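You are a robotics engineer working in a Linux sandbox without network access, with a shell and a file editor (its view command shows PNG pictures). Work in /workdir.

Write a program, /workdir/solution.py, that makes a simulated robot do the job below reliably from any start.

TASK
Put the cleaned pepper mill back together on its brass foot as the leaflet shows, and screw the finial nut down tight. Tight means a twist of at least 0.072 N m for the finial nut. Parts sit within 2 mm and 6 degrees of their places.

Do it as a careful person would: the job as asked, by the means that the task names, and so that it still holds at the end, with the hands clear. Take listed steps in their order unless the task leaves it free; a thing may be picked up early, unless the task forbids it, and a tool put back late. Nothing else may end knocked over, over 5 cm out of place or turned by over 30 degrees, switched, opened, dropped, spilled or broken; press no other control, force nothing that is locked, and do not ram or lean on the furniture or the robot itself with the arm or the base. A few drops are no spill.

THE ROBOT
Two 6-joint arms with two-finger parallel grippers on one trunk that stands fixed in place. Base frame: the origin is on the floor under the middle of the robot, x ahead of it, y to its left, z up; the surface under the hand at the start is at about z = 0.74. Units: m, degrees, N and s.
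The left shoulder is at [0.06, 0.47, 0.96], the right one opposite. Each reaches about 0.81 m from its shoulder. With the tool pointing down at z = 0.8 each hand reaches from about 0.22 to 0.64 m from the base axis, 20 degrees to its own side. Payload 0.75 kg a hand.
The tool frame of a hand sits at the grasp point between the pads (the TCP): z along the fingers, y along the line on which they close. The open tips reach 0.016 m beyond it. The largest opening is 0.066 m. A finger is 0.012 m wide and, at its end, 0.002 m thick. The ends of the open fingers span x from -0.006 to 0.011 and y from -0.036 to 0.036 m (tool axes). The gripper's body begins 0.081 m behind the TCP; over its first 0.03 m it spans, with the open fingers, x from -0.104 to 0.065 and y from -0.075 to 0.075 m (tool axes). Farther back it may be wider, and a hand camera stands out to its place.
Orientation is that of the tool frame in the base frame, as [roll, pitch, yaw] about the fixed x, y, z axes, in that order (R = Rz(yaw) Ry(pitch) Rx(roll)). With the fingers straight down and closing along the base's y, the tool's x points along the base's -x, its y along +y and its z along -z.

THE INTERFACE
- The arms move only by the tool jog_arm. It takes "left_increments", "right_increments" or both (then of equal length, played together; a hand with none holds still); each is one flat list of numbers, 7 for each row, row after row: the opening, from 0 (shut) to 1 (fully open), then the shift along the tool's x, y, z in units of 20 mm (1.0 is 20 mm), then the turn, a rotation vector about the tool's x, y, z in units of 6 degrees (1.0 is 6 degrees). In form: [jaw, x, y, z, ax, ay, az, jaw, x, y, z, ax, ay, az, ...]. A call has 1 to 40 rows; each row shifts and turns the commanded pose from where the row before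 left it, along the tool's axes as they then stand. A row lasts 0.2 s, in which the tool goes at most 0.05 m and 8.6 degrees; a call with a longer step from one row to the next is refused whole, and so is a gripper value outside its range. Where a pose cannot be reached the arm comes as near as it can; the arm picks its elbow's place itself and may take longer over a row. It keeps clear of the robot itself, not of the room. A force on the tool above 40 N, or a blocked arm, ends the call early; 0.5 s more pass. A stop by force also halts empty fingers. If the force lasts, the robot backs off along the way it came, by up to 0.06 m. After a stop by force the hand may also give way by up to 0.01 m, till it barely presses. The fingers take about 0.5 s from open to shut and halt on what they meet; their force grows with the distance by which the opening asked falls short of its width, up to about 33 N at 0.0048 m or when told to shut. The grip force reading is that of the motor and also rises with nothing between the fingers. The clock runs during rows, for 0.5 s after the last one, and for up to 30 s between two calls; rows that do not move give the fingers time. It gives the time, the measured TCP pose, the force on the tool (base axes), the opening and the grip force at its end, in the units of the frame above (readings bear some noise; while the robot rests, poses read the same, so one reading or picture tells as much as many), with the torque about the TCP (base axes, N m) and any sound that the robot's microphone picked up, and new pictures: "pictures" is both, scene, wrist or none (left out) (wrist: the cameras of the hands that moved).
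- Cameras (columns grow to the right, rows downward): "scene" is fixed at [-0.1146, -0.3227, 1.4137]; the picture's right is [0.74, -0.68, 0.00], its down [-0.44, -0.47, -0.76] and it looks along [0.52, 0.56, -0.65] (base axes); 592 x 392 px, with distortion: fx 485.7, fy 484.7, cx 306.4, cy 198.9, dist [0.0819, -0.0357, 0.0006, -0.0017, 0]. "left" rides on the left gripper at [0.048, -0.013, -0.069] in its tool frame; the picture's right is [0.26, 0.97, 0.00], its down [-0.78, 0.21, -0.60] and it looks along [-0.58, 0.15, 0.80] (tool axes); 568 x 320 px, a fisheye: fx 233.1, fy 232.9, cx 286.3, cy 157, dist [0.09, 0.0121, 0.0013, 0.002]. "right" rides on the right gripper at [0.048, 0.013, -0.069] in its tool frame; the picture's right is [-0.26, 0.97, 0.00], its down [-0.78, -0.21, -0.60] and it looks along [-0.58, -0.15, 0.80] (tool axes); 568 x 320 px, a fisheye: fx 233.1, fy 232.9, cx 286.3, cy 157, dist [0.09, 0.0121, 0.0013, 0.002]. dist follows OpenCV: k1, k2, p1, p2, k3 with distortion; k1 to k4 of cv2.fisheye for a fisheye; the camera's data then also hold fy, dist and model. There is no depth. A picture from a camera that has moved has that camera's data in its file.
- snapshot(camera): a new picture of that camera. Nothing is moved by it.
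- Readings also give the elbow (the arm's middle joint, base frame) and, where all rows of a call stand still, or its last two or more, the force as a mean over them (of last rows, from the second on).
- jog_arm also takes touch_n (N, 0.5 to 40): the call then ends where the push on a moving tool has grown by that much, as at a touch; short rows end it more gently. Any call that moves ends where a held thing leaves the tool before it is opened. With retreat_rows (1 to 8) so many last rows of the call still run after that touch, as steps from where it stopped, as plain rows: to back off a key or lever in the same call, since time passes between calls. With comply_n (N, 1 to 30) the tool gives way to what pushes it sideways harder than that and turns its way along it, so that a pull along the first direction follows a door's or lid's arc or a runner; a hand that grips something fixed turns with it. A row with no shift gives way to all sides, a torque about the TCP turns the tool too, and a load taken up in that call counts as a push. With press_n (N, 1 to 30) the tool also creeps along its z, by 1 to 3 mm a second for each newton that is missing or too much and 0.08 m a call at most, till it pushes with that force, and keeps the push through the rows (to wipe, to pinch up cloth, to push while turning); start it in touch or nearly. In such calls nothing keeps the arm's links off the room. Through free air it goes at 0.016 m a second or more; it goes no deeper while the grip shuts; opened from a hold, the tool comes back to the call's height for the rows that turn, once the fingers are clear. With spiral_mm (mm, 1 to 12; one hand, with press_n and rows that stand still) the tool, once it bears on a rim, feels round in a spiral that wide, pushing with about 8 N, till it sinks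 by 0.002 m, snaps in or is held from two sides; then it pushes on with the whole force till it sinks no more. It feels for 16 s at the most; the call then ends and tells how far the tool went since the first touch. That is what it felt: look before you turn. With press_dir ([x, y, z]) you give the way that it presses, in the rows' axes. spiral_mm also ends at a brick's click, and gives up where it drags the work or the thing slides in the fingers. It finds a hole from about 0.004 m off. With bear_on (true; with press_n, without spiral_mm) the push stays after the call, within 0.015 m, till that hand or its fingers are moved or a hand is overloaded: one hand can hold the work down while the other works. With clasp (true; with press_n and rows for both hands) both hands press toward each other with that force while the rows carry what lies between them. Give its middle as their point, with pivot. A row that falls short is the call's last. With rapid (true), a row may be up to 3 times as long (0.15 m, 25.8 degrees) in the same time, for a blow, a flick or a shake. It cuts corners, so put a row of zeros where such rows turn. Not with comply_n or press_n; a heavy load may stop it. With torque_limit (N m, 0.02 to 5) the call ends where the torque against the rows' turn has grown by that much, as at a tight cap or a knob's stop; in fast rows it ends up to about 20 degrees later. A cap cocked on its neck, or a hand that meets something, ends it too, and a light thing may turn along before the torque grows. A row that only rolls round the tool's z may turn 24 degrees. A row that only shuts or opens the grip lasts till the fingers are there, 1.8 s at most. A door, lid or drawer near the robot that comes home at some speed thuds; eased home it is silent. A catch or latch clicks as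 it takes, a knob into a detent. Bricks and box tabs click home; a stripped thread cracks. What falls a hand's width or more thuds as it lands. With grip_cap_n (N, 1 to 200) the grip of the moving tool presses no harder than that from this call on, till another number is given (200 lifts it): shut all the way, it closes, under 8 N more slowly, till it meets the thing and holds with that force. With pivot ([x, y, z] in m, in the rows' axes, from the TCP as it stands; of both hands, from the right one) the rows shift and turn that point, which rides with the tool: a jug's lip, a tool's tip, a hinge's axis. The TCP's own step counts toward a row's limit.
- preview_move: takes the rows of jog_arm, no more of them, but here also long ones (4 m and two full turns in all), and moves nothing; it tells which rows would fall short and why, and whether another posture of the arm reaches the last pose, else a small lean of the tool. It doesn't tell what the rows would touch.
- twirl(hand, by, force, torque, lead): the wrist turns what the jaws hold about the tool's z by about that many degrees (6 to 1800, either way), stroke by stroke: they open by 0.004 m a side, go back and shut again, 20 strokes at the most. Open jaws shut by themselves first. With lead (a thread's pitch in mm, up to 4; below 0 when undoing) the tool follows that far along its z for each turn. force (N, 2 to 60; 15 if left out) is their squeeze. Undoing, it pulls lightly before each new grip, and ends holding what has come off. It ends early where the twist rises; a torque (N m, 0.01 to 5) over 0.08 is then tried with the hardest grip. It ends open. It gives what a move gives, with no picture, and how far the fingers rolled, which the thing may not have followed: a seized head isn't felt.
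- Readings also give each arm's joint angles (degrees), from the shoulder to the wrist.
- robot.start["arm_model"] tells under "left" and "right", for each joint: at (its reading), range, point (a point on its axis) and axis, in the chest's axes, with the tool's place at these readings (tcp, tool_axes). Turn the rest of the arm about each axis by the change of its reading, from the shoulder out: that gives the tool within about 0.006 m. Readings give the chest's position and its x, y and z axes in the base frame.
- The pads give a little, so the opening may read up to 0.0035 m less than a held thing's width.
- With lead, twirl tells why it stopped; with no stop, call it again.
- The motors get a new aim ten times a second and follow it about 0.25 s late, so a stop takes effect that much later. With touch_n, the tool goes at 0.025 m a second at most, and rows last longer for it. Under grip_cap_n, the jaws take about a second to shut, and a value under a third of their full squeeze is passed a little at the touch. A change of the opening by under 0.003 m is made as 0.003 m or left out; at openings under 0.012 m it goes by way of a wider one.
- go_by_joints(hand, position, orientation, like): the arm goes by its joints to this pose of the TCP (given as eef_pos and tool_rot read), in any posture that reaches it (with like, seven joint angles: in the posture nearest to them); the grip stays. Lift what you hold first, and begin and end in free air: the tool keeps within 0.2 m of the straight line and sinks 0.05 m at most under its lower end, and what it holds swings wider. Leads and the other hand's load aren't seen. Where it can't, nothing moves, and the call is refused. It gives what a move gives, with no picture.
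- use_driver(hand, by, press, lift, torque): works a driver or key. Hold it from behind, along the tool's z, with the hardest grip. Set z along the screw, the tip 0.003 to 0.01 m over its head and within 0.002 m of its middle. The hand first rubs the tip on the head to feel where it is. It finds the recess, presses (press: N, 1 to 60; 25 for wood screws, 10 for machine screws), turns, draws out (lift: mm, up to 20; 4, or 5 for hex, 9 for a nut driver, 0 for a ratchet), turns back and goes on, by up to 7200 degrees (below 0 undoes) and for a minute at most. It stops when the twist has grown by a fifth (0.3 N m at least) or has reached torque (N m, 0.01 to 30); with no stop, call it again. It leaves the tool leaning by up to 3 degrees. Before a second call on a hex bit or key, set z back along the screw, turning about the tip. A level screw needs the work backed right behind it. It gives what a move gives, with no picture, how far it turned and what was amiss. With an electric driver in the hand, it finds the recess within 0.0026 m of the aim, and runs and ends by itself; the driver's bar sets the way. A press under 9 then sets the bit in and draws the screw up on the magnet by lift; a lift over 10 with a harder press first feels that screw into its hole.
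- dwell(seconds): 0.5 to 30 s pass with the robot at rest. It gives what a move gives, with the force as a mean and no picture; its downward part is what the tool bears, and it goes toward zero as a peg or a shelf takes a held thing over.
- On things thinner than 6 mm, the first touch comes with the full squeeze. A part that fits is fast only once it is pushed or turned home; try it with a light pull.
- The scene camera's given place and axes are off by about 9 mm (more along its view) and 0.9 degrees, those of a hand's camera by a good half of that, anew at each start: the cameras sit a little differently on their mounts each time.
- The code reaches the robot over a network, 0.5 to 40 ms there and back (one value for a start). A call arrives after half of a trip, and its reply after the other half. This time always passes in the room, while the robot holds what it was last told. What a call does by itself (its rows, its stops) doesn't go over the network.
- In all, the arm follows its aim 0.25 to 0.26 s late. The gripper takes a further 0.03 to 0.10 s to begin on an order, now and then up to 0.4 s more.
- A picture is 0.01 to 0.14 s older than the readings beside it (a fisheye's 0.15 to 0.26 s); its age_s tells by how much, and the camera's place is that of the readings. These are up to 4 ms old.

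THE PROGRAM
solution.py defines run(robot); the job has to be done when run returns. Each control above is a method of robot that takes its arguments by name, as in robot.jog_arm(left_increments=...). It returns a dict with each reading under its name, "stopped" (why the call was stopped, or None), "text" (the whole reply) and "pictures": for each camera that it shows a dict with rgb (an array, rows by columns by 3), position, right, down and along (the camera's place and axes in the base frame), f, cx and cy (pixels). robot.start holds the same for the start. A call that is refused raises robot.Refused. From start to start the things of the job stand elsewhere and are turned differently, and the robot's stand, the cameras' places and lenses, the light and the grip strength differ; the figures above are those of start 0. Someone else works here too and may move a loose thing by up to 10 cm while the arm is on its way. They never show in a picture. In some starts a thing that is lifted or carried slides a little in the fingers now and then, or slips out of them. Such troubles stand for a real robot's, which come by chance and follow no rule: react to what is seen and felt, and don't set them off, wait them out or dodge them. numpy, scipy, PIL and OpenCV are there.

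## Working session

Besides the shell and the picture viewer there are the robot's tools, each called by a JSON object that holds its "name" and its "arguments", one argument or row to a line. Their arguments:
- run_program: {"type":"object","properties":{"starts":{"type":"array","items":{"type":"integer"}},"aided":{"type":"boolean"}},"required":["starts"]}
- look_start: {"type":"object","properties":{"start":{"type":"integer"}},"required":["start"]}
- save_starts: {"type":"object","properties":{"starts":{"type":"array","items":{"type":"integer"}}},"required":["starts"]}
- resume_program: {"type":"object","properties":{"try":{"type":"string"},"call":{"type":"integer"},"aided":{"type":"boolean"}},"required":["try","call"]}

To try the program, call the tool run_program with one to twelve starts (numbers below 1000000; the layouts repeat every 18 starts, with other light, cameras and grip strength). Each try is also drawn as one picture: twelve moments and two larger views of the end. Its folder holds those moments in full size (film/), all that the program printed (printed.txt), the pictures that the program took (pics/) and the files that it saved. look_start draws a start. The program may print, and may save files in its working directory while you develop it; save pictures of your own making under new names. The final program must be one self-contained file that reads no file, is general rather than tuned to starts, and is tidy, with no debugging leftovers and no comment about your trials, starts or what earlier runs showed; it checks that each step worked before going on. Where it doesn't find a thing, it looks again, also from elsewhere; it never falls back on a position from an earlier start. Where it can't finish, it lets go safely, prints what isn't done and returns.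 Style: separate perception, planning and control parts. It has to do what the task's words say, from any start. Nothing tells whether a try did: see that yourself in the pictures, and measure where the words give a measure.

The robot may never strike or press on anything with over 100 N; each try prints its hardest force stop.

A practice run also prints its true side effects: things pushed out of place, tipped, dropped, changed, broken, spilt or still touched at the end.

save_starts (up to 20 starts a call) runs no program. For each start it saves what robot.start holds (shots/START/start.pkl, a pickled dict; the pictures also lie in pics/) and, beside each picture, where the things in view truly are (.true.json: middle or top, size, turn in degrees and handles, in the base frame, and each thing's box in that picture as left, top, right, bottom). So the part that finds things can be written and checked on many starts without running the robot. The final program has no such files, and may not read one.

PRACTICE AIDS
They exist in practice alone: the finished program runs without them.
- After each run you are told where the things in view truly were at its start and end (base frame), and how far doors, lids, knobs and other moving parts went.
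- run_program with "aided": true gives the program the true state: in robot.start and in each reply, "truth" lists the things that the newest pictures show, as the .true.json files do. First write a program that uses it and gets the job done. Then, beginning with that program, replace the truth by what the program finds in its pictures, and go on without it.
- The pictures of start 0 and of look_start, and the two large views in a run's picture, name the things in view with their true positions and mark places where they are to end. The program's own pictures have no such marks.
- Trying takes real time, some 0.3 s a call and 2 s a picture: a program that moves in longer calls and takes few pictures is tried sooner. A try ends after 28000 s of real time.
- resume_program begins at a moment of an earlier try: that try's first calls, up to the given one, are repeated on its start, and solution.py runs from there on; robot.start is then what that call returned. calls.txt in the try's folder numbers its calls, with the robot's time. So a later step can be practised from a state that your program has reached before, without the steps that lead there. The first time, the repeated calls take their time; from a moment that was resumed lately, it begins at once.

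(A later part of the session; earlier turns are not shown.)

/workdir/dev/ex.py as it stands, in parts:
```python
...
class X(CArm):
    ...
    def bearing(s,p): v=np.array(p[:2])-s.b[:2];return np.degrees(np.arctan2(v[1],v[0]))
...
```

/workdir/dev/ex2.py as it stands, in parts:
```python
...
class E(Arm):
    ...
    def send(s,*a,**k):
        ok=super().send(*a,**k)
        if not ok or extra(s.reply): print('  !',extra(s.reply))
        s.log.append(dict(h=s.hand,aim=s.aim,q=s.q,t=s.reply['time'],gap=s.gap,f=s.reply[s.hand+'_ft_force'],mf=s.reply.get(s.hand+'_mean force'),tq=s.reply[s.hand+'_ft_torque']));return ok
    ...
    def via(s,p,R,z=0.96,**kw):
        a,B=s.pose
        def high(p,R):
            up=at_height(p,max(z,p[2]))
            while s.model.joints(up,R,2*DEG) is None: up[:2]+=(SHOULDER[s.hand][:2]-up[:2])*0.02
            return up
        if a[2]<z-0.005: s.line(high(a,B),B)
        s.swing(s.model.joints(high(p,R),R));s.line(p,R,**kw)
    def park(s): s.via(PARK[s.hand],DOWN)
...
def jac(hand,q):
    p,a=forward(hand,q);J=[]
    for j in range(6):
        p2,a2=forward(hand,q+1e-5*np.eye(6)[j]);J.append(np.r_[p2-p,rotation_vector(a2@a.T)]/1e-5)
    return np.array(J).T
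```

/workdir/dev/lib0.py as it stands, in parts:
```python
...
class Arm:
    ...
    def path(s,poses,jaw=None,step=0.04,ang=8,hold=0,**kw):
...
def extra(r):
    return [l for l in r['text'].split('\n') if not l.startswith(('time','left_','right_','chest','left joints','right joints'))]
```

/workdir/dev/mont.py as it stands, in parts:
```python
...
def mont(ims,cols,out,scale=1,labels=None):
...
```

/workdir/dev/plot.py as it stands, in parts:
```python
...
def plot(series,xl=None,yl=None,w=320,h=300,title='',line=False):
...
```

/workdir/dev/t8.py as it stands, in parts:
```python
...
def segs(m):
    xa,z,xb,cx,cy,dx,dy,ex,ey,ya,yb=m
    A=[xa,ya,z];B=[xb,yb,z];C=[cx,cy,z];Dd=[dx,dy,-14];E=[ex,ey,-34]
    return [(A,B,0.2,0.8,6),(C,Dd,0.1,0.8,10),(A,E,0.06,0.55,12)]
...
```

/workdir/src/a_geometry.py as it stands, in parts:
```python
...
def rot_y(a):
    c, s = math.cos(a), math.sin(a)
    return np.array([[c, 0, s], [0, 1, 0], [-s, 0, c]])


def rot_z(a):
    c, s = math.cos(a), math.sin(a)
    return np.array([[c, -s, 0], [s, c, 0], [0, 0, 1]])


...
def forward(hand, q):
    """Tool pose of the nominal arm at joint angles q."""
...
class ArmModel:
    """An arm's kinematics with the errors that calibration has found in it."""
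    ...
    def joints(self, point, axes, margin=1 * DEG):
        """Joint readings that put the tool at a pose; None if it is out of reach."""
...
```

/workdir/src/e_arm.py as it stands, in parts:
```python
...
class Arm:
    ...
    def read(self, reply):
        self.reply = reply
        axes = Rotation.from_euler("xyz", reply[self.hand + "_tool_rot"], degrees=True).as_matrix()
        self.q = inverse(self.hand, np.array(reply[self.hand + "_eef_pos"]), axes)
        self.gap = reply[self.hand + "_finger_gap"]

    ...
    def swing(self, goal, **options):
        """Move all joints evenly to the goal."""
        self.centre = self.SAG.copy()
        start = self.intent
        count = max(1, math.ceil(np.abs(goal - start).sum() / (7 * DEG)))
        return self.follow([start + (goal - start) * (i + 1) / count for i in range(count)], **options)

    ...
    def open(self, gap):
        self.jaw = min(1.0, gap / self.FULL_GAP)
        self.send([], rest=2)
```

{"name": "run_program", "arguments": {
  "starts": [13,2],
  "aided": true
}}

```text
start 13: the program ran to its end; ended at 386 s after 255 calls; force stops 0; side effects: none; picture: runs/017_start13/film.png
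truly, at the start (base frame, m): mill foot middle [0.444, 0.077, 0.807], turned -33.0 degrees; cone burr middle [0.463, 0.162, 0.749], turned 61.0 degrees; ring burr middle [0.232, -0.036, 0.747], turned -77.0 degrees; spring middle [0.453, 0.373, 0.748], turned -167.0 degrees; shaft guide middle [0.305, 0.139, 0.744], turned 67.0 degrees; tall barrel middle [0.28, 0.233, 0.764], turned -15.0 degrees; brass band middle [0.382, 0.188, 0.746], turned 30.0 degrees; short barrel middle [0.455, -0.096, 0.754], turned 108.0 degrees; drive plate middle [0.519, -0.174, 0.746], turned -111.0 degrees; mill head middle [0.349, 0.406, 0.756], turned -34.0 degrees; finial nut middle [0.371, 0.046, 0.75], turned -2.0 degrees; pepper mill leaflet middle [0.62, 0.087, 0.873], turned -90.0 degrees; blue napkin middle [0.35, -0.461, 0.759], its own corners [[0.266, -0.464, 0.75], [0.344, -0.569, 0.742], [0.392, -0.362, 0.76], [0.319, -0.343, 0.743]], 21% lying open
truly, at the end (base frame, m): mill foot middle [0.444, 0.077, 0.807], turned -33.0 degrees; cone burr middle [0.463, 0.162, 0.749], turned 61.0 degrees; ring burr middle [0.232, -0.036, 0.747], turned -77.0 degrees; spring middle [0.453, 0.373, 0.748], turned -167.0 degrees; shaft guide middle [0.305, 0.139, 0.744], turned 67.0 degrees; tall barrel middle [0.28, 0.233, 0.764], turned -15.0 degrees; brass band middle [0.382, 0.188, 0.746], turned 30.0 degrees; short barrel middle [0.455, -0.096, 0.754], turned 108.0 degrees; drive plate middle [0.519, -0.174, 0.746], turned -111.0 degrees; mill head middle [0.349, 0.406, 0.756], turned -34.0 degrees; finial nut middle [0.371, 0.046, 0.75], turned -2.0 degrees; blue napkin middle [0.35, -0.461, 0.759], its own corners [[0.266, -0.464, 0.75], [0.344, -0.569, 0.742], [0.392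, -0.362, 0.76], [0.319, -0.343, 0.743]], 21% lying open; folded orange t-shirt middle [0.312, 0.765, 0.771], turned -89.0 degrees; folded orange t-shirt middle [0.315, 0.769, 0.75], turned -91.0 degrees

start 2: the program ran to its end; ended at 384 s after 255 calls; force stops 0; side effects: none; picture: runs/017_start2/film.png
truly, at the start (base frame, m): mill foot middle [0.493, 0.209, 0.807], turned 115.0 degrees; cone burr middle [0.395, 0.151, 0.749], turned 91.0 degrees; ring burr middle [0.36, 0.028, 0.747], turned -175.0 degrees; spring middle [0.43, 0.413, 0.748], turned -140.0 degrees; shaft guide middle [0.456, 0.123, 0.744], turned 46.0 degrees; tall barrel middle [0.327, 0.433, 0.764], turned 59.0 degrees; brass band middle [0.528, -0.114, 0.746], turned -92.0 degrees; short barrel middle [0.453, 0.047, 0.754], turned 5.0 degrees; drive plate middle [0.359, -0.079, 0.746], turned -168.0 degrees; mill head middle [0.312, 0.211, 0.756], turned -43.0 degrees; finial nut middle [0.423, 0.231, 0.75], turned 86.0 degrees; blue napkin middle [0.4, -0.411, 0.759], its own corners [[0.316, -0.414, 0.75], [0.394, -0.519, 0.742], [0.442, -0.312, 0.76], [0.369, -0.293, 0.743]], 21% lying open; pepper mill leaflet middle [0.674, 0.082, 0.873], turned -90.0 degrees
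truly, at the end (base frame, m): mill foot middle [0.493, 0.209, 0.807], turned 115.0 degrees; cone burr middle [0.395, 0.151, 0.749], turned 91.0 degrees; ring burr middle [0.36, 0.028, 0.747], turned -175.0 degrees; spring middle [0.43, 0.413, 0.748], turned -140.0 degrees; shaft guide middle [0.456, 0.123, 0.744], turned 46.0 degrees; tall barrel middle [0.327, 0.433, 0.764], turned 59.0 degrees; brass band middle [0.528, -0.114, 0.746], turned -92.0 degrees; short barrel middle [0.453, 0.047, 0.754], turned 5.0 degrees; drive plate middle [0.359, -0.079, 0.746], turned -168.0 degrees; mill head middle [0.312, 0.211, 0.756], turned -43.0 degrees; finial nut middle [0.423, 0.231, 0.75], turned 86.0 degrees; blue napkin middle [0.4, -0.411, 0.759], its own corners [[0.316, -0.414, 0.75], [0.394, -0.519, 0.742], [0.442, -0.312, 0.76], [0.369, -0.293, 0.743]], 21% lying open; folded orange t-shirt middle [0.362, 0.815, 0.771], turned -89.0 degrees; folded orange t-shirt middle [0.365, 0.819, 0.75], turned -91.0 degrees
```

```bash
cd /workdir; cat dev/plot.py; ls runs | tail -3
```

```text
import cv2,numpy as np
def plot(series,xl=None,yl=None,w=320,h=300,title='',line=False):
    im=np.full((h,w,3),255,np.uint8)
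    X=np.concatenate([np.ravel(s[0]) for s in series]);Y=np.concatenate([np.ravel(s[1]) for s in series])
    xl=xl or (X.min(),X.max()+1e-9);yl=yl or (Y.min(),Y.max()+1e-9)
    f=lambda x,y:(int((x-xl[0])/(xl[1]-xl[0])*(w-30)+25),int(h-18-(y-yl[0])/(yl[1]-yl[0])*(h-25)))
    for y in np.linspace(*yl,9): cv2.line(im,f(xl[0],y),f(xl[1],y),(215,215,215));cv2.putText(im,'%.3g'%y,(0,f(0,y)[1]+3),0,0.3,(0,0,0))
    for x in np.linspace(*xl,5): cv2.line(im,f(x,yl[0]),f(x,yl[1]),(215,215,215));cv2.putText(im,'%.3g'%x,(f(x,0)[0]-12,h-4),0,0.3,(0,0,0))
    C=[(200,0,0),(0,0,220),(0,150,0),(0,140,220),(160,0,160),(120,120,0),(0,0,0)]
    for i,s in enumerate(series):
        P=[f(x,y) for x,y in zip(np.ravel(s[0]),np.ravel(s[1]))]
        for p in P: cv2.circle(im,p,2 if not line else 1,C[i%7],-1)
        if line: cv2.polylines(im,[np.array(P)],False,C[i%7])
    cv2.putText(im,title,(40,14),0,0.45,(0,0,0));return im
016_start13
017_start13
017_start2
```

```bash
cd /workdir; cat > dev/w3.py <<'E'
from ex2 import *
from plot import plot;import mont
log=pickle.load(open(sys.argv[1],'rb'));segs=[];cur=None
for r in log:
    if r.get('tag')=='ramp': cur=[];segs.append([cur])
    elif r.get('tag')=='jumps': cur=[];segs[-1].append(cur)
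    elif r.get('tag')=='end': cur=None
    elif cur is not None: cur.append(r)
ims=[];ims2=[]
for ramp,jumps in segs:
    for j in range(6):
        S=[];S2=[]
        for rs in (ramp,jumps):
            a=np.array([r['aim'][j]-ramp[0]['aim'][j] for r in rs])/DEG;lag=np.array([r['aim'][j]-r['q'][j] for r in rs])/DEG
            tau=np.array([(jac(r['h'],r['q']).T@np.r_[r['mf'],r['tq']])[j] for r in rs]);S.append((a,lag));S2.append((lag,tau))
        ims.append(plot(S,(-2,2),(-2,2),290,230,'%s q%d'%(ramp[0]['h'],j),True));c=np.polyfit(*S2[0],1)
        ims2.append(plot(S2,None,None,290,230,'k %.0f z %.2f'%(c[0]/DEG,-c[1]/c[0])))
mont.mont(ims,6,'v/a.png');mont.mont(ims2,6,'v/b.png')
E
python3 dev/w3.py runs/017_start13/log.pkl
```

```text
(no output)
```

View /workdir/v/a.png

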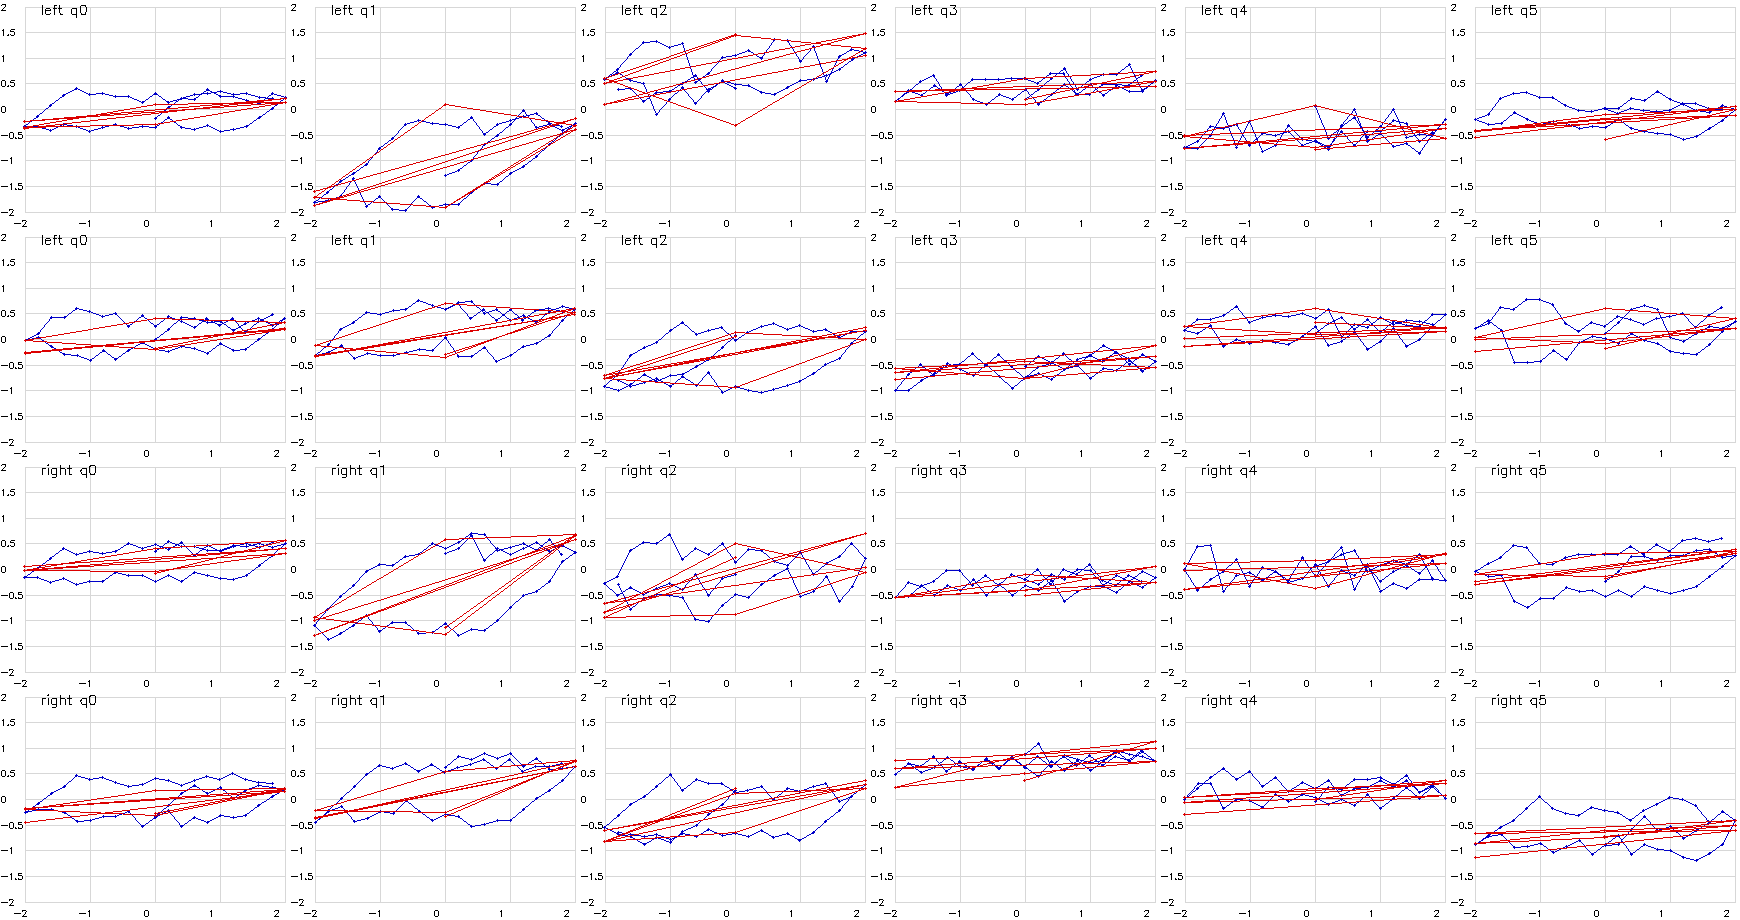

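View /workdir/v/b.png

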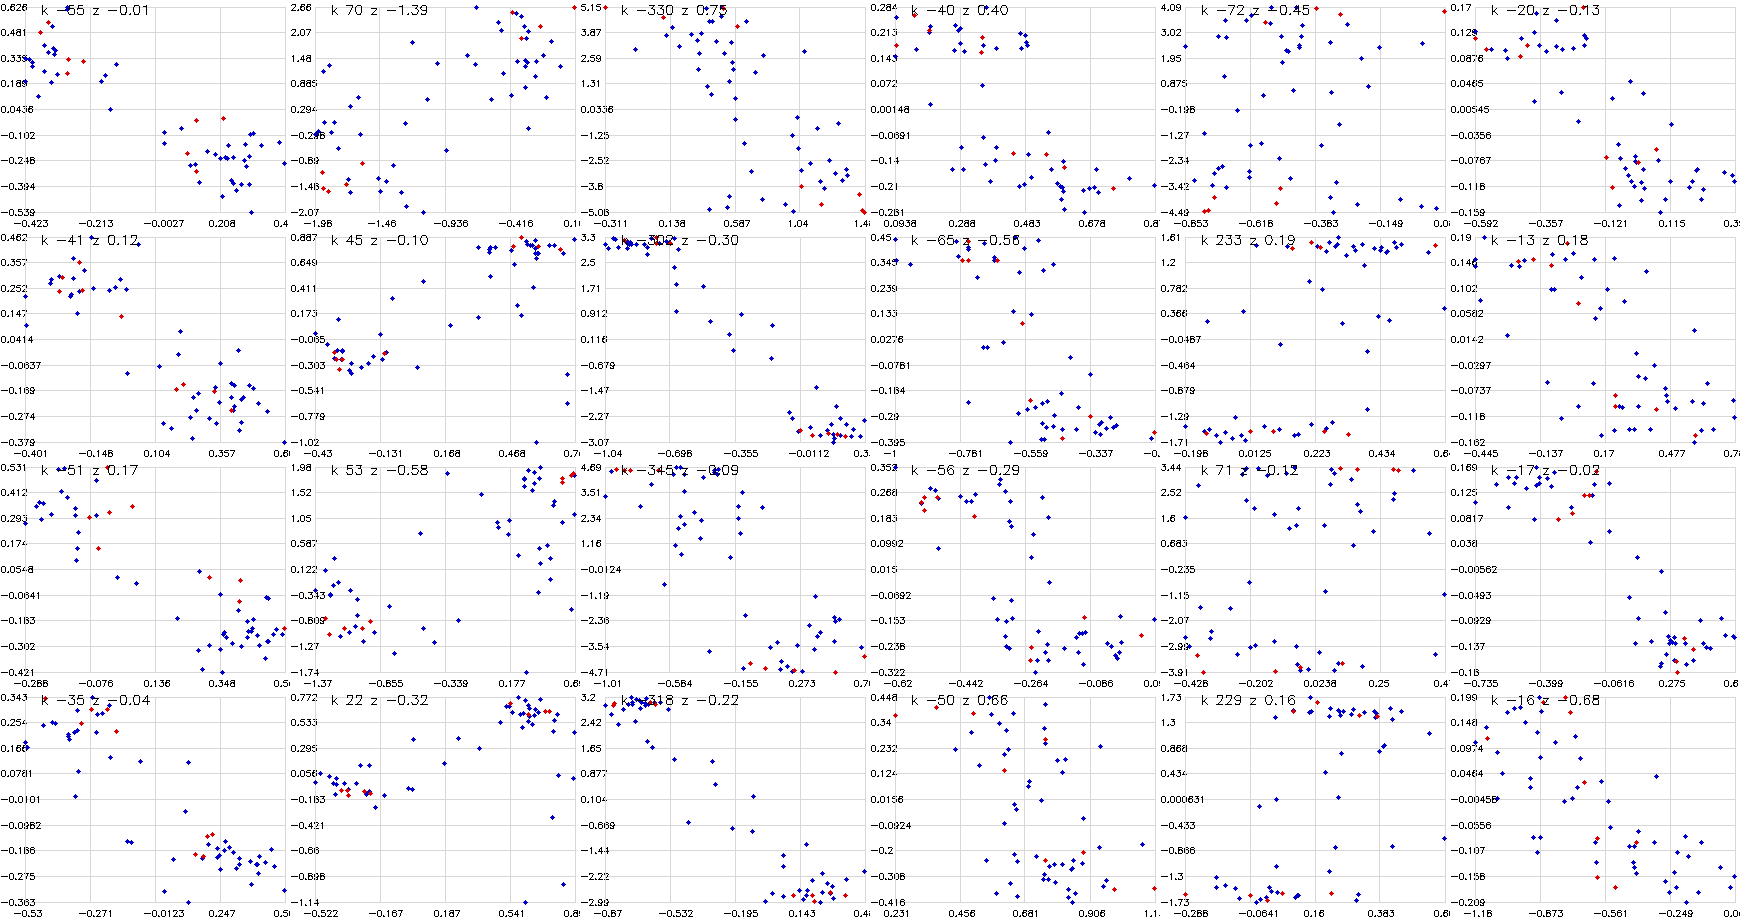

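```bash
cd /workdir; cat > solution.py <<'E'
import sys;sys.path.insert(0,'/workdir/dev')
from ex2 import *
def sync(A):
    p,a=forward(A.hand,A.aim)
    r=A.robot.go_by_joints(hand=A.hand,position=p.tolist(),orientation=Rotation.from_matrix(a).as_euler('xyz',degrees=True).tolist())
    A.read(r);print(A.hand,(A.aim-A.q)/DEG,r['time'],extra(r))
def run(robot):
    L,R=[E(robot,ArmModel(h,np.eye(3))) for h in HANDS]
    try:
        L.park();R.park();print(R.reply['time']);sync(L);sync(R)
        for A,pts in ((L,[(0.315,-0.01,0.96),(0.33,0.35,0.96)]),(R,[(0.315,-0.01,0.96),(0.33,-0.35,0.88)])):
            for p in pts:
                p=np.array(p);A.via(p,rot_z(A.model.bearing(p))@DOWN,z=0.97,rest=2);base=A.aim.copy();A.log.append(dict(tag='ramp'))
                for v in np.r_[np.arange(0,2,0.2),np.arange(2,-2,-0.2),np.arange(-2,2,0.2)]:
                    A.send([base+v*DEG*np.array([1,1,-1,1,1,1])],rest=3)
                A.log.append(dict(tag='jumps'))
                for v in (-2,2,-2,2,0,-2,0,2,0):
                    a=A.aim;b=base+v*DEG*np.array([1,1,-1,1,1,1]);A.send([a+(b-a)*(i+1)/4 for i in range(4)],rest=3)
                A.log.append(dict(tag='end'))
                for i in range(4): A.send([],rest=2);print('  rest',(A.aim-A.q)/DEG)
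                for i in range(4): A.send([A.aim+1e-5],rest=0);print('  tiny',(A.aim-A.q)/DEG)
            A.park()
    finally:
        pickle.dump(E.log,open('log.pkl','wb'))
E
```

```text
(no output)
```

{"name": "run_program", "arguments": {
  "starts": [13],
  "aided": true
}}

```text
start 13: the program ran to its end; ended at 414 s after 290 calls; force stops 0; side effects: none; picture: runs/018_start13/film.png
truly, at the start (base frame, m): mill foot middle [0.444, 0.077, 0.807], turned -33.0 degrees; cone burr middle [0.463, 0.162, 0.749], turned 61.0 degrees; ring burr middle [0.232, -0.036, 0.747], turned -77.0 degrees; spring middle [0.453, 0.373, 0.748], turned -167.0 degrees; shaft guide middle [0.305, 0.139, 0.744], turned 67.0 degrees; tall barrel middle [0.28, 0.233, 0.764], turned -15.0 degrees; brass band middle [0.382, 0.188, 0.746], turned 30.0 degrees; short barrel middle [0.455, -0.096, 0.754], turned 108.0 degrees; drive plate middle [0.519, -0.174, 0.746], turned -111.0 degrees; mill head middle [0.349, 0.406, 0.756], turned -34.0 degrees; finial nut middle [0.371, 0.046, 0.75], turned -2.0 degrees; pepper mill leaflet middle [0.62, 0.087, 0.873], turned -90.0 degrees; blue napkin middle [0.35, -0.461, 0.759], its own corners [[0.266, -0.464, 0.75], [0.344, -0.569, 0.742], [0.392, -0.362, 0.76], [0.319, -0.343, 0.743]], 21% lying open
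truly, at the end (base frame, m): mill foot middle [0.444, 0.077, 0.807], turned -33.0 degrees; cone burr middle [0.463, 0.162, 0.749], turned 61.0 degrees; ring burr middle [0.232, -0.036, 0.747], turned -77.0 degrees; spring middle [0.453, 0.373, 0.748], turned -167.0 degrees; shaft guide middle [0.305, 0.139, 0.744], turned 67.0 degrees; tall barrel middle [0.28, 0.233, 0.764], turned -15.0 degrees; brass band middle [0.382, 0.188, 0.746], turned 30.0 degrees; short barrel middle [0.455, -0.096, 0.754], turned 108.0 degrees; drive plate middle [0.519, -0.174, 0.746], turned -111.0 degrees; mill head middle [0.349, 0.406, 0.756], turned -34.0 degrees; finial nut middle [0.371, 0.046, 0.75], turned -2.0 degrees; blue napkin middle [0.35, -0.461, 0.759], its own corners [[0.266, -0.464, 0.75], [0.344, -0.569, 0.742], [0.392, -0.362, 0.76], [0.319, -0.343, 0.743]], 21% lying open; folded orange t-shirt middle [0.312, 0.765, 0.771], turned -89.0 degrees; folded orange t-shirt middle [0.315, 0.769, 0.75], turned -91.0 degrees
13.5
left [ 0.44 -0.07 -0.55 -0.12  0.16  0.46] 14.2 []
right [-0.39 -0.22 -0.66  0.1   0.04 -0.3 ] 15.0 []
  rest [-0.4  -2.25  0.06  0.19 -0.23 -0.22]
  rest [-0.4  -2.23  0.03  0.19 -0.22 -0.21]
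  rest [-0.39 -2.21  0.02  0.19 -0.23 -0.2 ]
  rest [-0.38 -2.18 -0.01  0.19 -0.22 -0.19]
  tiny [-0.37 -2.15 -0.04  0.2  -0.22 -0.19]
  tiny [-0.37 -2.17 -0.02  0.2  -0.23 -0.18]
  tiny [-0.35 -2.05 -0.23  0.2  -0.14 -0.16]
  tiny [-0.34 -2.05 -0.21  0.2  -0.15 -0.16]
  rest [-0.32 -0.99 -0.09 -0.01 -0.14 -0.18]
  rest [-0.31 -0.97 -0.13 -0.   -0.12 -0.17]
  rest [-0.3  -0.95 -0.15 -0.   -0.12 -0.16]
  rest [-0.29 -0.93 -0.19 -0.   -0.1  -0.15]
  tiny [-0.27 -0.92 -0.2  -0.   -0.1  -0.13]
  tiny [-0.28 -0.91 -0.23 -0.   -0.07 -0.14]
  tiny [-0.3  -0.88 -0.32 -0.   -0.01 -0.16]
  tiny [-0.31 -0.87 -0.34 -0.   -0.01 -0.17]
  rest [-0.23 -1.86 -0.44 -0.31  0.18 -0.32]
  rest [-0.22 -1.84 -0.45 -0.31  0.17 -0.31]
  rest [-0.21 -1.83 -0.46 -0.31  0.17 -0.3 ]
  rest [-0.2  -1.79 -0.51 -0.31  0.18 -0.3 ]
  tiny [-0.19 -1.77 -0.51 -0.31  0.17 -0.29]
  tiny [-0.16 -1.76 -0.57 -0.31  0.22 -0.25]
  tiny [-0.16 -1.76 -0.55 -0.31  0.2  -0.25]
  tiny [-0.15 -1.74 -0.56 -0.31  0.19 -0.24]
  rest [-0.3  -1.02  0.09 -0.14 -0.29 -0.25]
  rest [-0.28 -0.99  0.05 -0.14 -0.28 -0.24]
  rest [-0.27 -0.99  0.02 -0.14 -0.25 -0.23]
  rest [-0.27 -0.97  0.   -0.14 -0.25 -0.22]
  tiny [-0.26 -0.95 -0.08 -0.13 -0.19 -0.22]
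  tiny [-0.25 -0.93 -0.09 -0.13 -0.19 -0.21]
  tiny [-0.25 -0.93 -0.09 -0.13 -0.19 -0.21]
  tiny [-0.24 -0.92 -0.11 -0.13 -0.18 -0.2 ]
```

```bash
cd /workdir; cat runs/018_start13/printed.txt; python3 dev/w3.py runs/018_start13/log.pkl
```

```text
13.5
left [ 0.44 -0.07 -0.55 -0.12  0.16  0.46] 14.2 []
right [-0.39 -0.22 -0.66  0.1   0.04 -0.3 ] 15.0 []
  rest [-0.4  -2.25  0.06  0.19 -0.23 -0.22]
  rest [-0.4  -2.23  0.03  0.19 -0.22 -0.21]
  rest [-0.39 -2.21  0.02  0.19 -0.23 -0.2 ]
  rest [-0.38 -2.18 -0.01  0.19 -0.22 -0.19]
  tiny [-0.37 -2.15 -0.04  0.2  -0.22 -0.19]
  tiny [-0.37 -2.17 -0.02  0.2  -0.23 -0.18]
  tiny [-0.35 -2.05 -0.23  0.2  -0.14 -0.16]
  tiny [-0.34 -2.05 -0.21  0.2  -0.15 -0.16]
  rest [-0.32 -0.99 -0.09 -0.01 -0.14 -0.18]
  rest [-0.31 -0.97 -0.13 -0.   -0.12 -0.17]
  rest [-0.3  -0.95 -0.15 -0.   -0.12 -0.16]
  rest [-0.29 -0.93 -0.19 -0.   -0.1  -0.15]
  tiny [-0.27 -0.92 -0.2  -0.   -0.1  -0.13]
  tiny [-0.28 -0.91 -0.23 -0.   -0.07 -0.14]
  tiny [-0.3  -0.88 -0.32 -0.   -0.01 -0.16]
  tiny [-0.31 -0.87 -0.34 -0.   -0.01 -0.17]
  rest [-0.23 -1.86 -0.44 -0.31  0.18 -0.32]
  rest [-0.22 -1.84 -0.45 -0.31  0.17 -0.31]
  rest [-0.21 -1.83 -0.46 -0.31  0.17 -0.3 ]
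  rest [-0.2  -1.79 -0.51 -0.31  0.18 -0.3 ]
  tiny [-0.19 -1.77 -0.51 -0.31  0.17 -0.29]
  tiny [-0.16 -1.76 -0.57 -0.31  0.22 -0.25]
  tiny [-0.16 -1.76 -0.55 -0.31  0.2  -0.25]
  tiny [-0.15 -1.74 -0.56 -0.31  0.19 -0.24]
  rest [-0.3  -1.02  0.09 -0.14 -0.29 -0.25]
  rest [-0.28 -0.99  0.05 -0.14 -0.28 -0.24]
  rest [-0.27 -0.99  0.02 -0.14 -0.25 -0.23]
  rest [-0.27 -0.97  0.   -0.14 -0.25 -0.22]
  tiny [-0.26 -0.95 -0.08 -0.13 -0.19 -0.22]
  tiny [-0.25 -0.93 -0.09 -0.13 -0.19 -0.21]
  tiny [-0.25 -0.93 -0.09 -0.13 -0.19 -0.21]
  tiny [-0.24 -0.92 -0.11 -0.13 -0.18 -0.2 ]
```

View /workdir/v/a.png

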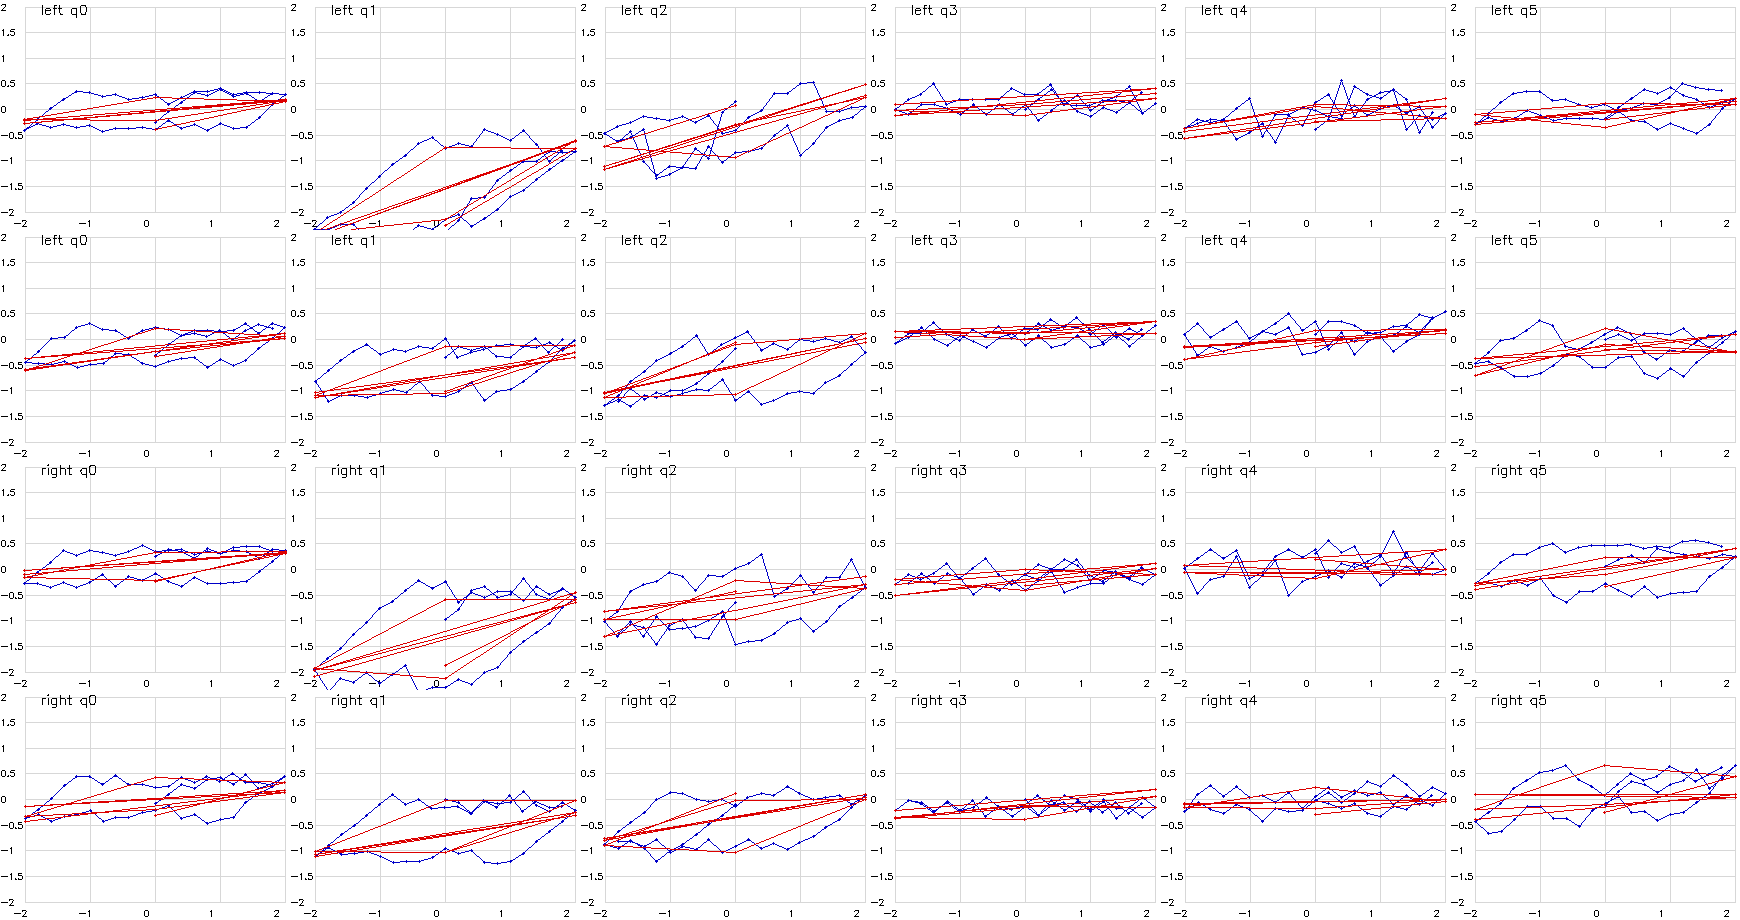

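```bash
cd /workdir; cat > solution.py <<'E'
import sys;sys.path.insert(0,'/workdir/dev')
from ex2 import *
def sync(A):
    p,a=forward(A.hand,A.aim)
    r=A.robot.go_by_joints(hand=A.hand,position=p.tolist(),orientation=Rotation.from_matrix(a).as_euler('xyz',degrees=True).tolist())
    A.read(r)
def run(robot):
    L,R=[E(robot,ArmModel(h,np.eye(3))) for h in HANDS];rng=np.random.default_rng(1)
    try:
        L.park();R.park();sync(L);sync(R)
        for A,s in ((L,1),(R,-1)):
            k=0
            while k<12:
                d=rng.uniform(0.25,0.6);b=-s*rng.uniform(30,65)*DEG;p=SHOULDER[A.hand]+[d*math.cos(b),d*math.sin(b),0];p[2]=rng.uniform(0.93,1.0)
                Rt=rot_z(b)@rot_y(-rng.choice([0,0,20,-20])*DEG)@rot_z(rng.uniform(-2,2))@DOWN
                if p[0]>0.44 or p[0]<0.2 or A.model.joints(p,Rt,5*DEG) is None: continue
                k+=1;A.swing(A.model.joints(p,Rt),rest=1);base=A.aim.copy()
                for v in (-2,2,-2,2):
                    a=A.aim;b=base+v*DEG*np.array([1,1,-1,1,1,1]);A.send([a+(b-a)*(i+1)/4 for i in range(4)],rest=1);A.log[-1]['dir']=np.sign(b-a)
            A.park()
    finally:
        pickle.dump(E.log,open('log.pkl','wb'))
E
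```

```text
(no output)
```

{"name": "run_program", "arguments": {
  "starts": [13,2,5],
  "aided": true
}}

```text
start 13: the program ran to its end; ended at 296 s after 133 calls; force stops 0; side effects: none; picture: runs/019_start13/film.png
truly, at the start (base frame, m): mill foot middle [0.444, 0.077, 0.807], turned -33.0 degrees; cone burr middle [0.463, 0.162, 0.749], turned 61.0 degrees; ring burr middle [0.232, -0.036, 0.747], turned -77.0 degrees; spring middle [0.453, 0.373, 0.748], turned -167.0 degrees; shaft guide middle [0.305, 0.139, 0.744], turned 67.0 degrees; tall barrel middle [0.28, 0.233, 0.764], turned -15.0 degrees; brass band middle [0.382, 0.188, 0.746], turned 30.0 degrees; short barrel middle [0.455, -0.096, 0.754], turned 108.0 degrees; drive plate middle [0.519, -0.174, 0.746], turned -111.0 degrees; mill head middle [0.349, 0.406, 0.756], turned -34.0 degrees; finial nut middle [0.371, 0.046, 0.75], turned -2.0 degrees; pepper mill leaflet middle [0.62, 0.087, 0.873], turned -90.0 degrees; blue napkin middle [0.35, -0.461, 0.759], its own corners [[0.266, -0.464, 0.75], [0.344, -0.569, 0.742], [0.392, -0.362, 0.76], [0.319, -0.343, 0.743]], 21% lying open
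truly, at the end (base frame, m): mill foot middle [0.444, 0.077, 0.807], turned -33.0 degrees; cone burr middle [0.463, 0.162, 0.749], turned 61.0 degrees; ring burr middle [0.232, -0.036, 0.747], turned -77.0 degrees; spring middle [0.453, 0.373, 0.748], turned -167.0 degrees; shaft guide middle [0.305, 0.139, 0.744], turned 67.0 degrees; tall barrel middle [0.28, 0.233, 0.764], turned -15.0 degrees; brass band middle [0.382, 0.188, 0.746], turned 30.0 degrees; short barrel middle [0.455, -0.096, 0.754], turned 108.0 degrees; drive plate middle [0.519, -0.174, 0.746], turned -111.0 degrees; mill head middle [0.349, 0.406, 0.756], turned -34.0 degrees; finial nut middle [0.371, 0.046, 0.75], turned -2.0 degrees; blue napkin middle [0.35, -0.461, 0.759], its own corners [[0.266, -0.464, 0.75], [0.344, -0.569, 0.742], [0.392, -0.362, 0.76], [0.319, -0.343, 0.743]], 21% lying open; folded orange t-shirt middle [0.312, 0.765, 0.771], turned -89.0 degrees; folded orange t-shirt middle [0.315, 0.769, 0.75], turned -91.0 degrees

start 2: the program ran to its end; ended at 295 s after 133 calls; force stops 0; side effects: none; picture: runs/019_start2/film.png
truly, at the start (base frame, m): mill foot middle [0.493, 0.209, 0.807], turned 115.0 degrees; cone burr middle [0.395, 0.151, 0.749], turned 91.0 degrees; ring burr middle [0.36, 0.028, 0.747], turned -175.0 degrees; spring middle [0.43, 0.413, 0.748], turned -140.0 degrees; shaft guide middle [0.456, 0.123, 0.744], turned 46.0 degrees; tall barrel middle [0.327, 0.433, 0.764], turned 59.0 degrees; brass band middle [0.528, -0.114, 0.746], turned -92.0 degrees; short barrel middle [0.453, 0.047, 0.754], turned 5.0 degrees; drive plate middle [0.359, -0.079, 0.746], turned -168.0 degrees; mill head middle [0.312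, 0.211, 0.756], turned -43.0 degrees; finial nut middle [0.423, 0.231, 0.75], turned 86.0 degrees; blue napkin middle [0.4, -0.411, 0.759], its own corners [[0.316, -0.414, 0.75], [0.394, -0.519, 0.742], [0.442, -0.312, 0.76], [0.369, -0.293, 0.743]], 21% lying open; pepper mill leaflet middle [0.674, 0.082, 0.873], turned -90.0 degrees
truly, at the end (base frame, m): mill foot middle [0.493, 0.209, 0.807], turned 115.0 degrees; cone burr middle [0.395, 0.151, 0.749], turned 91.0 degrees; ring burr middle [0.36, 0.028, 0.747], turned -175.0 degrees; spring middle [0.43, 0.413, 0.748], turned -140.0 degrees; shaft guide middle [0.456, 0.123, 0.744], turned 46.0 degrees; tall barrel middle [0.327, 0.433, 0.764], turned 59.0 degrees; brass band middle [0.528, -0.114, 0.746], turned -92.0 degrees; short barrel middle [0.453, 0.047, 0.754], turned 5.0 degrees; drive plate middle [0.359, -0.079, 0.746], turned -168.0 degrees; mill head middle [0.312, 0.211, 0.756], turned -43.0 degrees; finial nut middle [0.423, 0.231, 0.75], turned 86.0 degrees; blue napkin middle [0.4, -0.411, 0.759], its own corners [[0.316, -0.414, 0.75], [0.394, -0.519, 0.742], [0.442, -0.312, 0.76], [0.369, -0.293, 0.743]], 21% lying open; folded orange t-shirt middle [0.362, 0.815, 0.771], turned -89.0 degrees; folded orange t-shirt middle [0.365, 0.819, 0.75], turned -91.0 degrees

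start 5: the program ran to its end; ended at 294 s after 133 calls; force stops 0; side effects: none; picture: runs/019_start5/film.png
truly, at the start (base frame, m): mill foot middle [0.563, -0.039, 0.807], turned 46.0 degrees; cone burr middle [0.435, 0.026, 0.749], turned 116.0 degrees; ring burr middle [0.48, 0.334, 0.747], turned 68.0 degrees; spring middle [0.492, 0.157, 0.748], turned 176.0 degrees; shaft guide middle [0.449, 0.263, 0.744], turned 70.0 degrees; tall barrel middle [0.561, 0.415, 0.764], turned 175.0 degrees; brass band middle [0.372, -0.081, 0.746], turned 94.0 degrees; short barrel middle [0.417, 0.098, 0.754], turned -79.0 degrees; drive plate middle [0.332, 0.079, 0.746], turned -112.0 degrees; mill head middle [0.513, 0.097, 0.756], turned -11.0 degrees; finial nut middle [0.519, 0.25, 0.75], turned -137.0 degrees; pepper mill leaflet middle [0.731, 0.221, 0.873], turned -91.0 degrees; blue napkin middle [0.45, -0.361, 0.759], its own corners [[0.366, -0.364, 0.75], [0.444, -0.469, 0.742], [0.492, -0.262, 0.76], [0.419, -0.243, 0.743]], 21% lying open
truly, at the end (base frame, m): mill foot middle [0.563, -0.039, 0.807], turned 46.0 degrees; cone burr middle [0.435, 0.026, 0.749], turned 116.0 degrees; ring burr middle [0.48, 0.334, 0.747], turned 68.0 degrees; spring middle [0.492, 0.157, 0.748], turned 176.0 degrees; shaft guide middle [0.449, 0.263, 0.744], turned 70.0 degrees; tall barrel middle [0.561, 0.415, 0.764], turned 175.0 degrees; brass band middle [0.372, -0.081, 0.746], turned 94.0 degrees; short barrel middle [0.417, 0.098, 0.754], turned -79.0 degrees; drive plate middle [0.332, 0.079, 0.746], turned -112.0 degrees; mill head middle [0.513, 0.097, 0.756], turned -11.0 degrees; finial nut middle [0.519, 0.25, 0.75],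 turned -137.0 degrees; blue napkin middle [0.45, -0.361, 0.759], its own corners [[0.366, -0.364, 0.75], [0.444, -0.469, 0.742], [0.492, -0.262, 0.76], [0.419, -0.243, 0.743]], 21% lying open
```

```bash
cd /workdir; cat > dev/w4.py <<'E'
from ex2 import *
import glob
def feats(q):
    e=(rot_y(q[1])@UPPER_ARM)[0];w=0.3*math.sin(q[1]+q[2]);t=0.2*math.sin(q[1]+q[2]+q[4]);return e,w,t
for f in sorted(glob.glob('runs/019*/log.pkl')):
  log=pickle.load(open(f,'rb'))
  for h in HANDS:
    rs=[r for r in log if 'dir' in r and r['h']==h];X=np.array([feats(r['q']) for r in rs]);D=np.array([r['dir'] for r in rs]);Y=np.array([r['aim']-r['q'] for r in rs])/DEG
    print(f,h)
    for j in range(6):
        g={1:X[:,0]*1.3+X[:,1]+0.4*X[:,2],2:X[:,1]+0.4*X[:,2],4:X[:,2]}.get(j)
        A=np.c_[np.ones(len(rs)),D[:,j]] if g is None else np.c_[g,D[:,j],D[:,j]*np.abs(g),np.ones(len(rs))]
        c=np.linalg.lstsq(A,Y[:,j],rcond=None)[0];print('  ',j,c,'res %.2f'%np.std(Y[:,j]-A@c),'' if g is None else (g.min().round(2),g.max().round(2)))
E
python3 dev/w4.py
```

```text
runs/019_start13/log.pkl left
   0 [0.05 0.28] res 0.11 
   1 [-2.26 -0.05  1.46  0.1 ] res 0.12 (np.float64(0.24), np.float64(0.63))
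   2 [-1.59  0.27  0.89 -0.17] res 0.18 (np.float64(0.25), np.float64(0.32))
   3 [0.05 0.12] res 0.15 
   4 [-2.22  0.08  0.41 -0.04] res 0.16 (np.float64(-0.08), np.float64(0.07))
   5 [0.01 0.3 ] res 0.20 
runs/019_start13/log.pkl right
   0 [-0.    0.26] res 0.11 
   1 [-2.74  0.08  1.34  0.33] res 0.16 (np.float64(0.2), np.float64(0.61))
   2 [-3.82  0.38  0.64  0.4 ] res 0.30 (np.float64(0.25), np.float64(0.32))
   3 [-0.03  0.16] res 0.16 
   4 [-0.41  0.19 -0.27  0.12] res 0.23 (np.float64(-0.08), np.float64(0.08))
   5 [0.03 0.36] res 0.22 
runs/019_start2/log.pkl left
   0 [0.01 0.29] res 0.12 
   1 [-2.26 -0.03  1.57  0.07] res 0.14 (np.float64(0.24), np.float64(0.63))
   2 [-4.52  0.16  1.2   0.72] res 0.23 (np.float64(0.25), np.float64(0.32))
   3 [-0.04  0.15] res 0.12 
   4 [-1.77  0.18 -0.02 -0.04] res 0.21 (np.float64(-0.08), np.float64(0.07))
   5 [-0.04  0.25] res 0.21 
runs/019_start2/log.pkl right
   0 [-0.01  0.29] res 0.12 
   1 [-2.82  0.12  1.14  0.4 ] res 0.17 (np.float64(0.2), np.float64(0.61))
   2 [-4.73  0.31  0.58  0.63] res 0.31 (np.float64(0.25), np.float64(0.31))
   3 [0.02 0.19] res 0.16 
   4 [ 0.22  0.18 -0.78  0.11] res 0.23 (np.float64(-0.08), np.float64(0.07))
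   5 [0.03 0.34] res 0.21 
runs/019_start5/log.pkl left
   0 [0.03 0.22] res 0.11 
   1 [-1.95  0.12  1.23 -0.05] res 0.11 (np.float64(0.24), np.float64(0.63))
   2 [-3.25  0.54  0.1   0.3 ] res 0.20 (np.float64(0.25), np.float64(0.32))
   3 [0.   0.16] res 0.12 
   4 [-1.59  0.15  0.26 -0.02] res 0.19 (np.float64(-0.08), np.float64(0.07))
   5 [0.01 0.31] res 0.17 
runs/019_start5/log.pkl right
   0 [-0.01  0.19] res 0.11 
   1 [-2.82 -0.    1.46  0.4 ] res 0.13 (np.float64(0.2), np.float64(0.61))
   2 [-5.18  0.02  1.54  0.78] res 0.23 (np.float64(0.25), np.float64(0.31))
   3 [-0.06  0.2 ] res 0.13 
   4 [-0.28  0.18 -0.94  0.09] res 0.19 (np.float64(-0.08), np.float64(0.08))
   5 [0.03 0.21] res 0.24 
```

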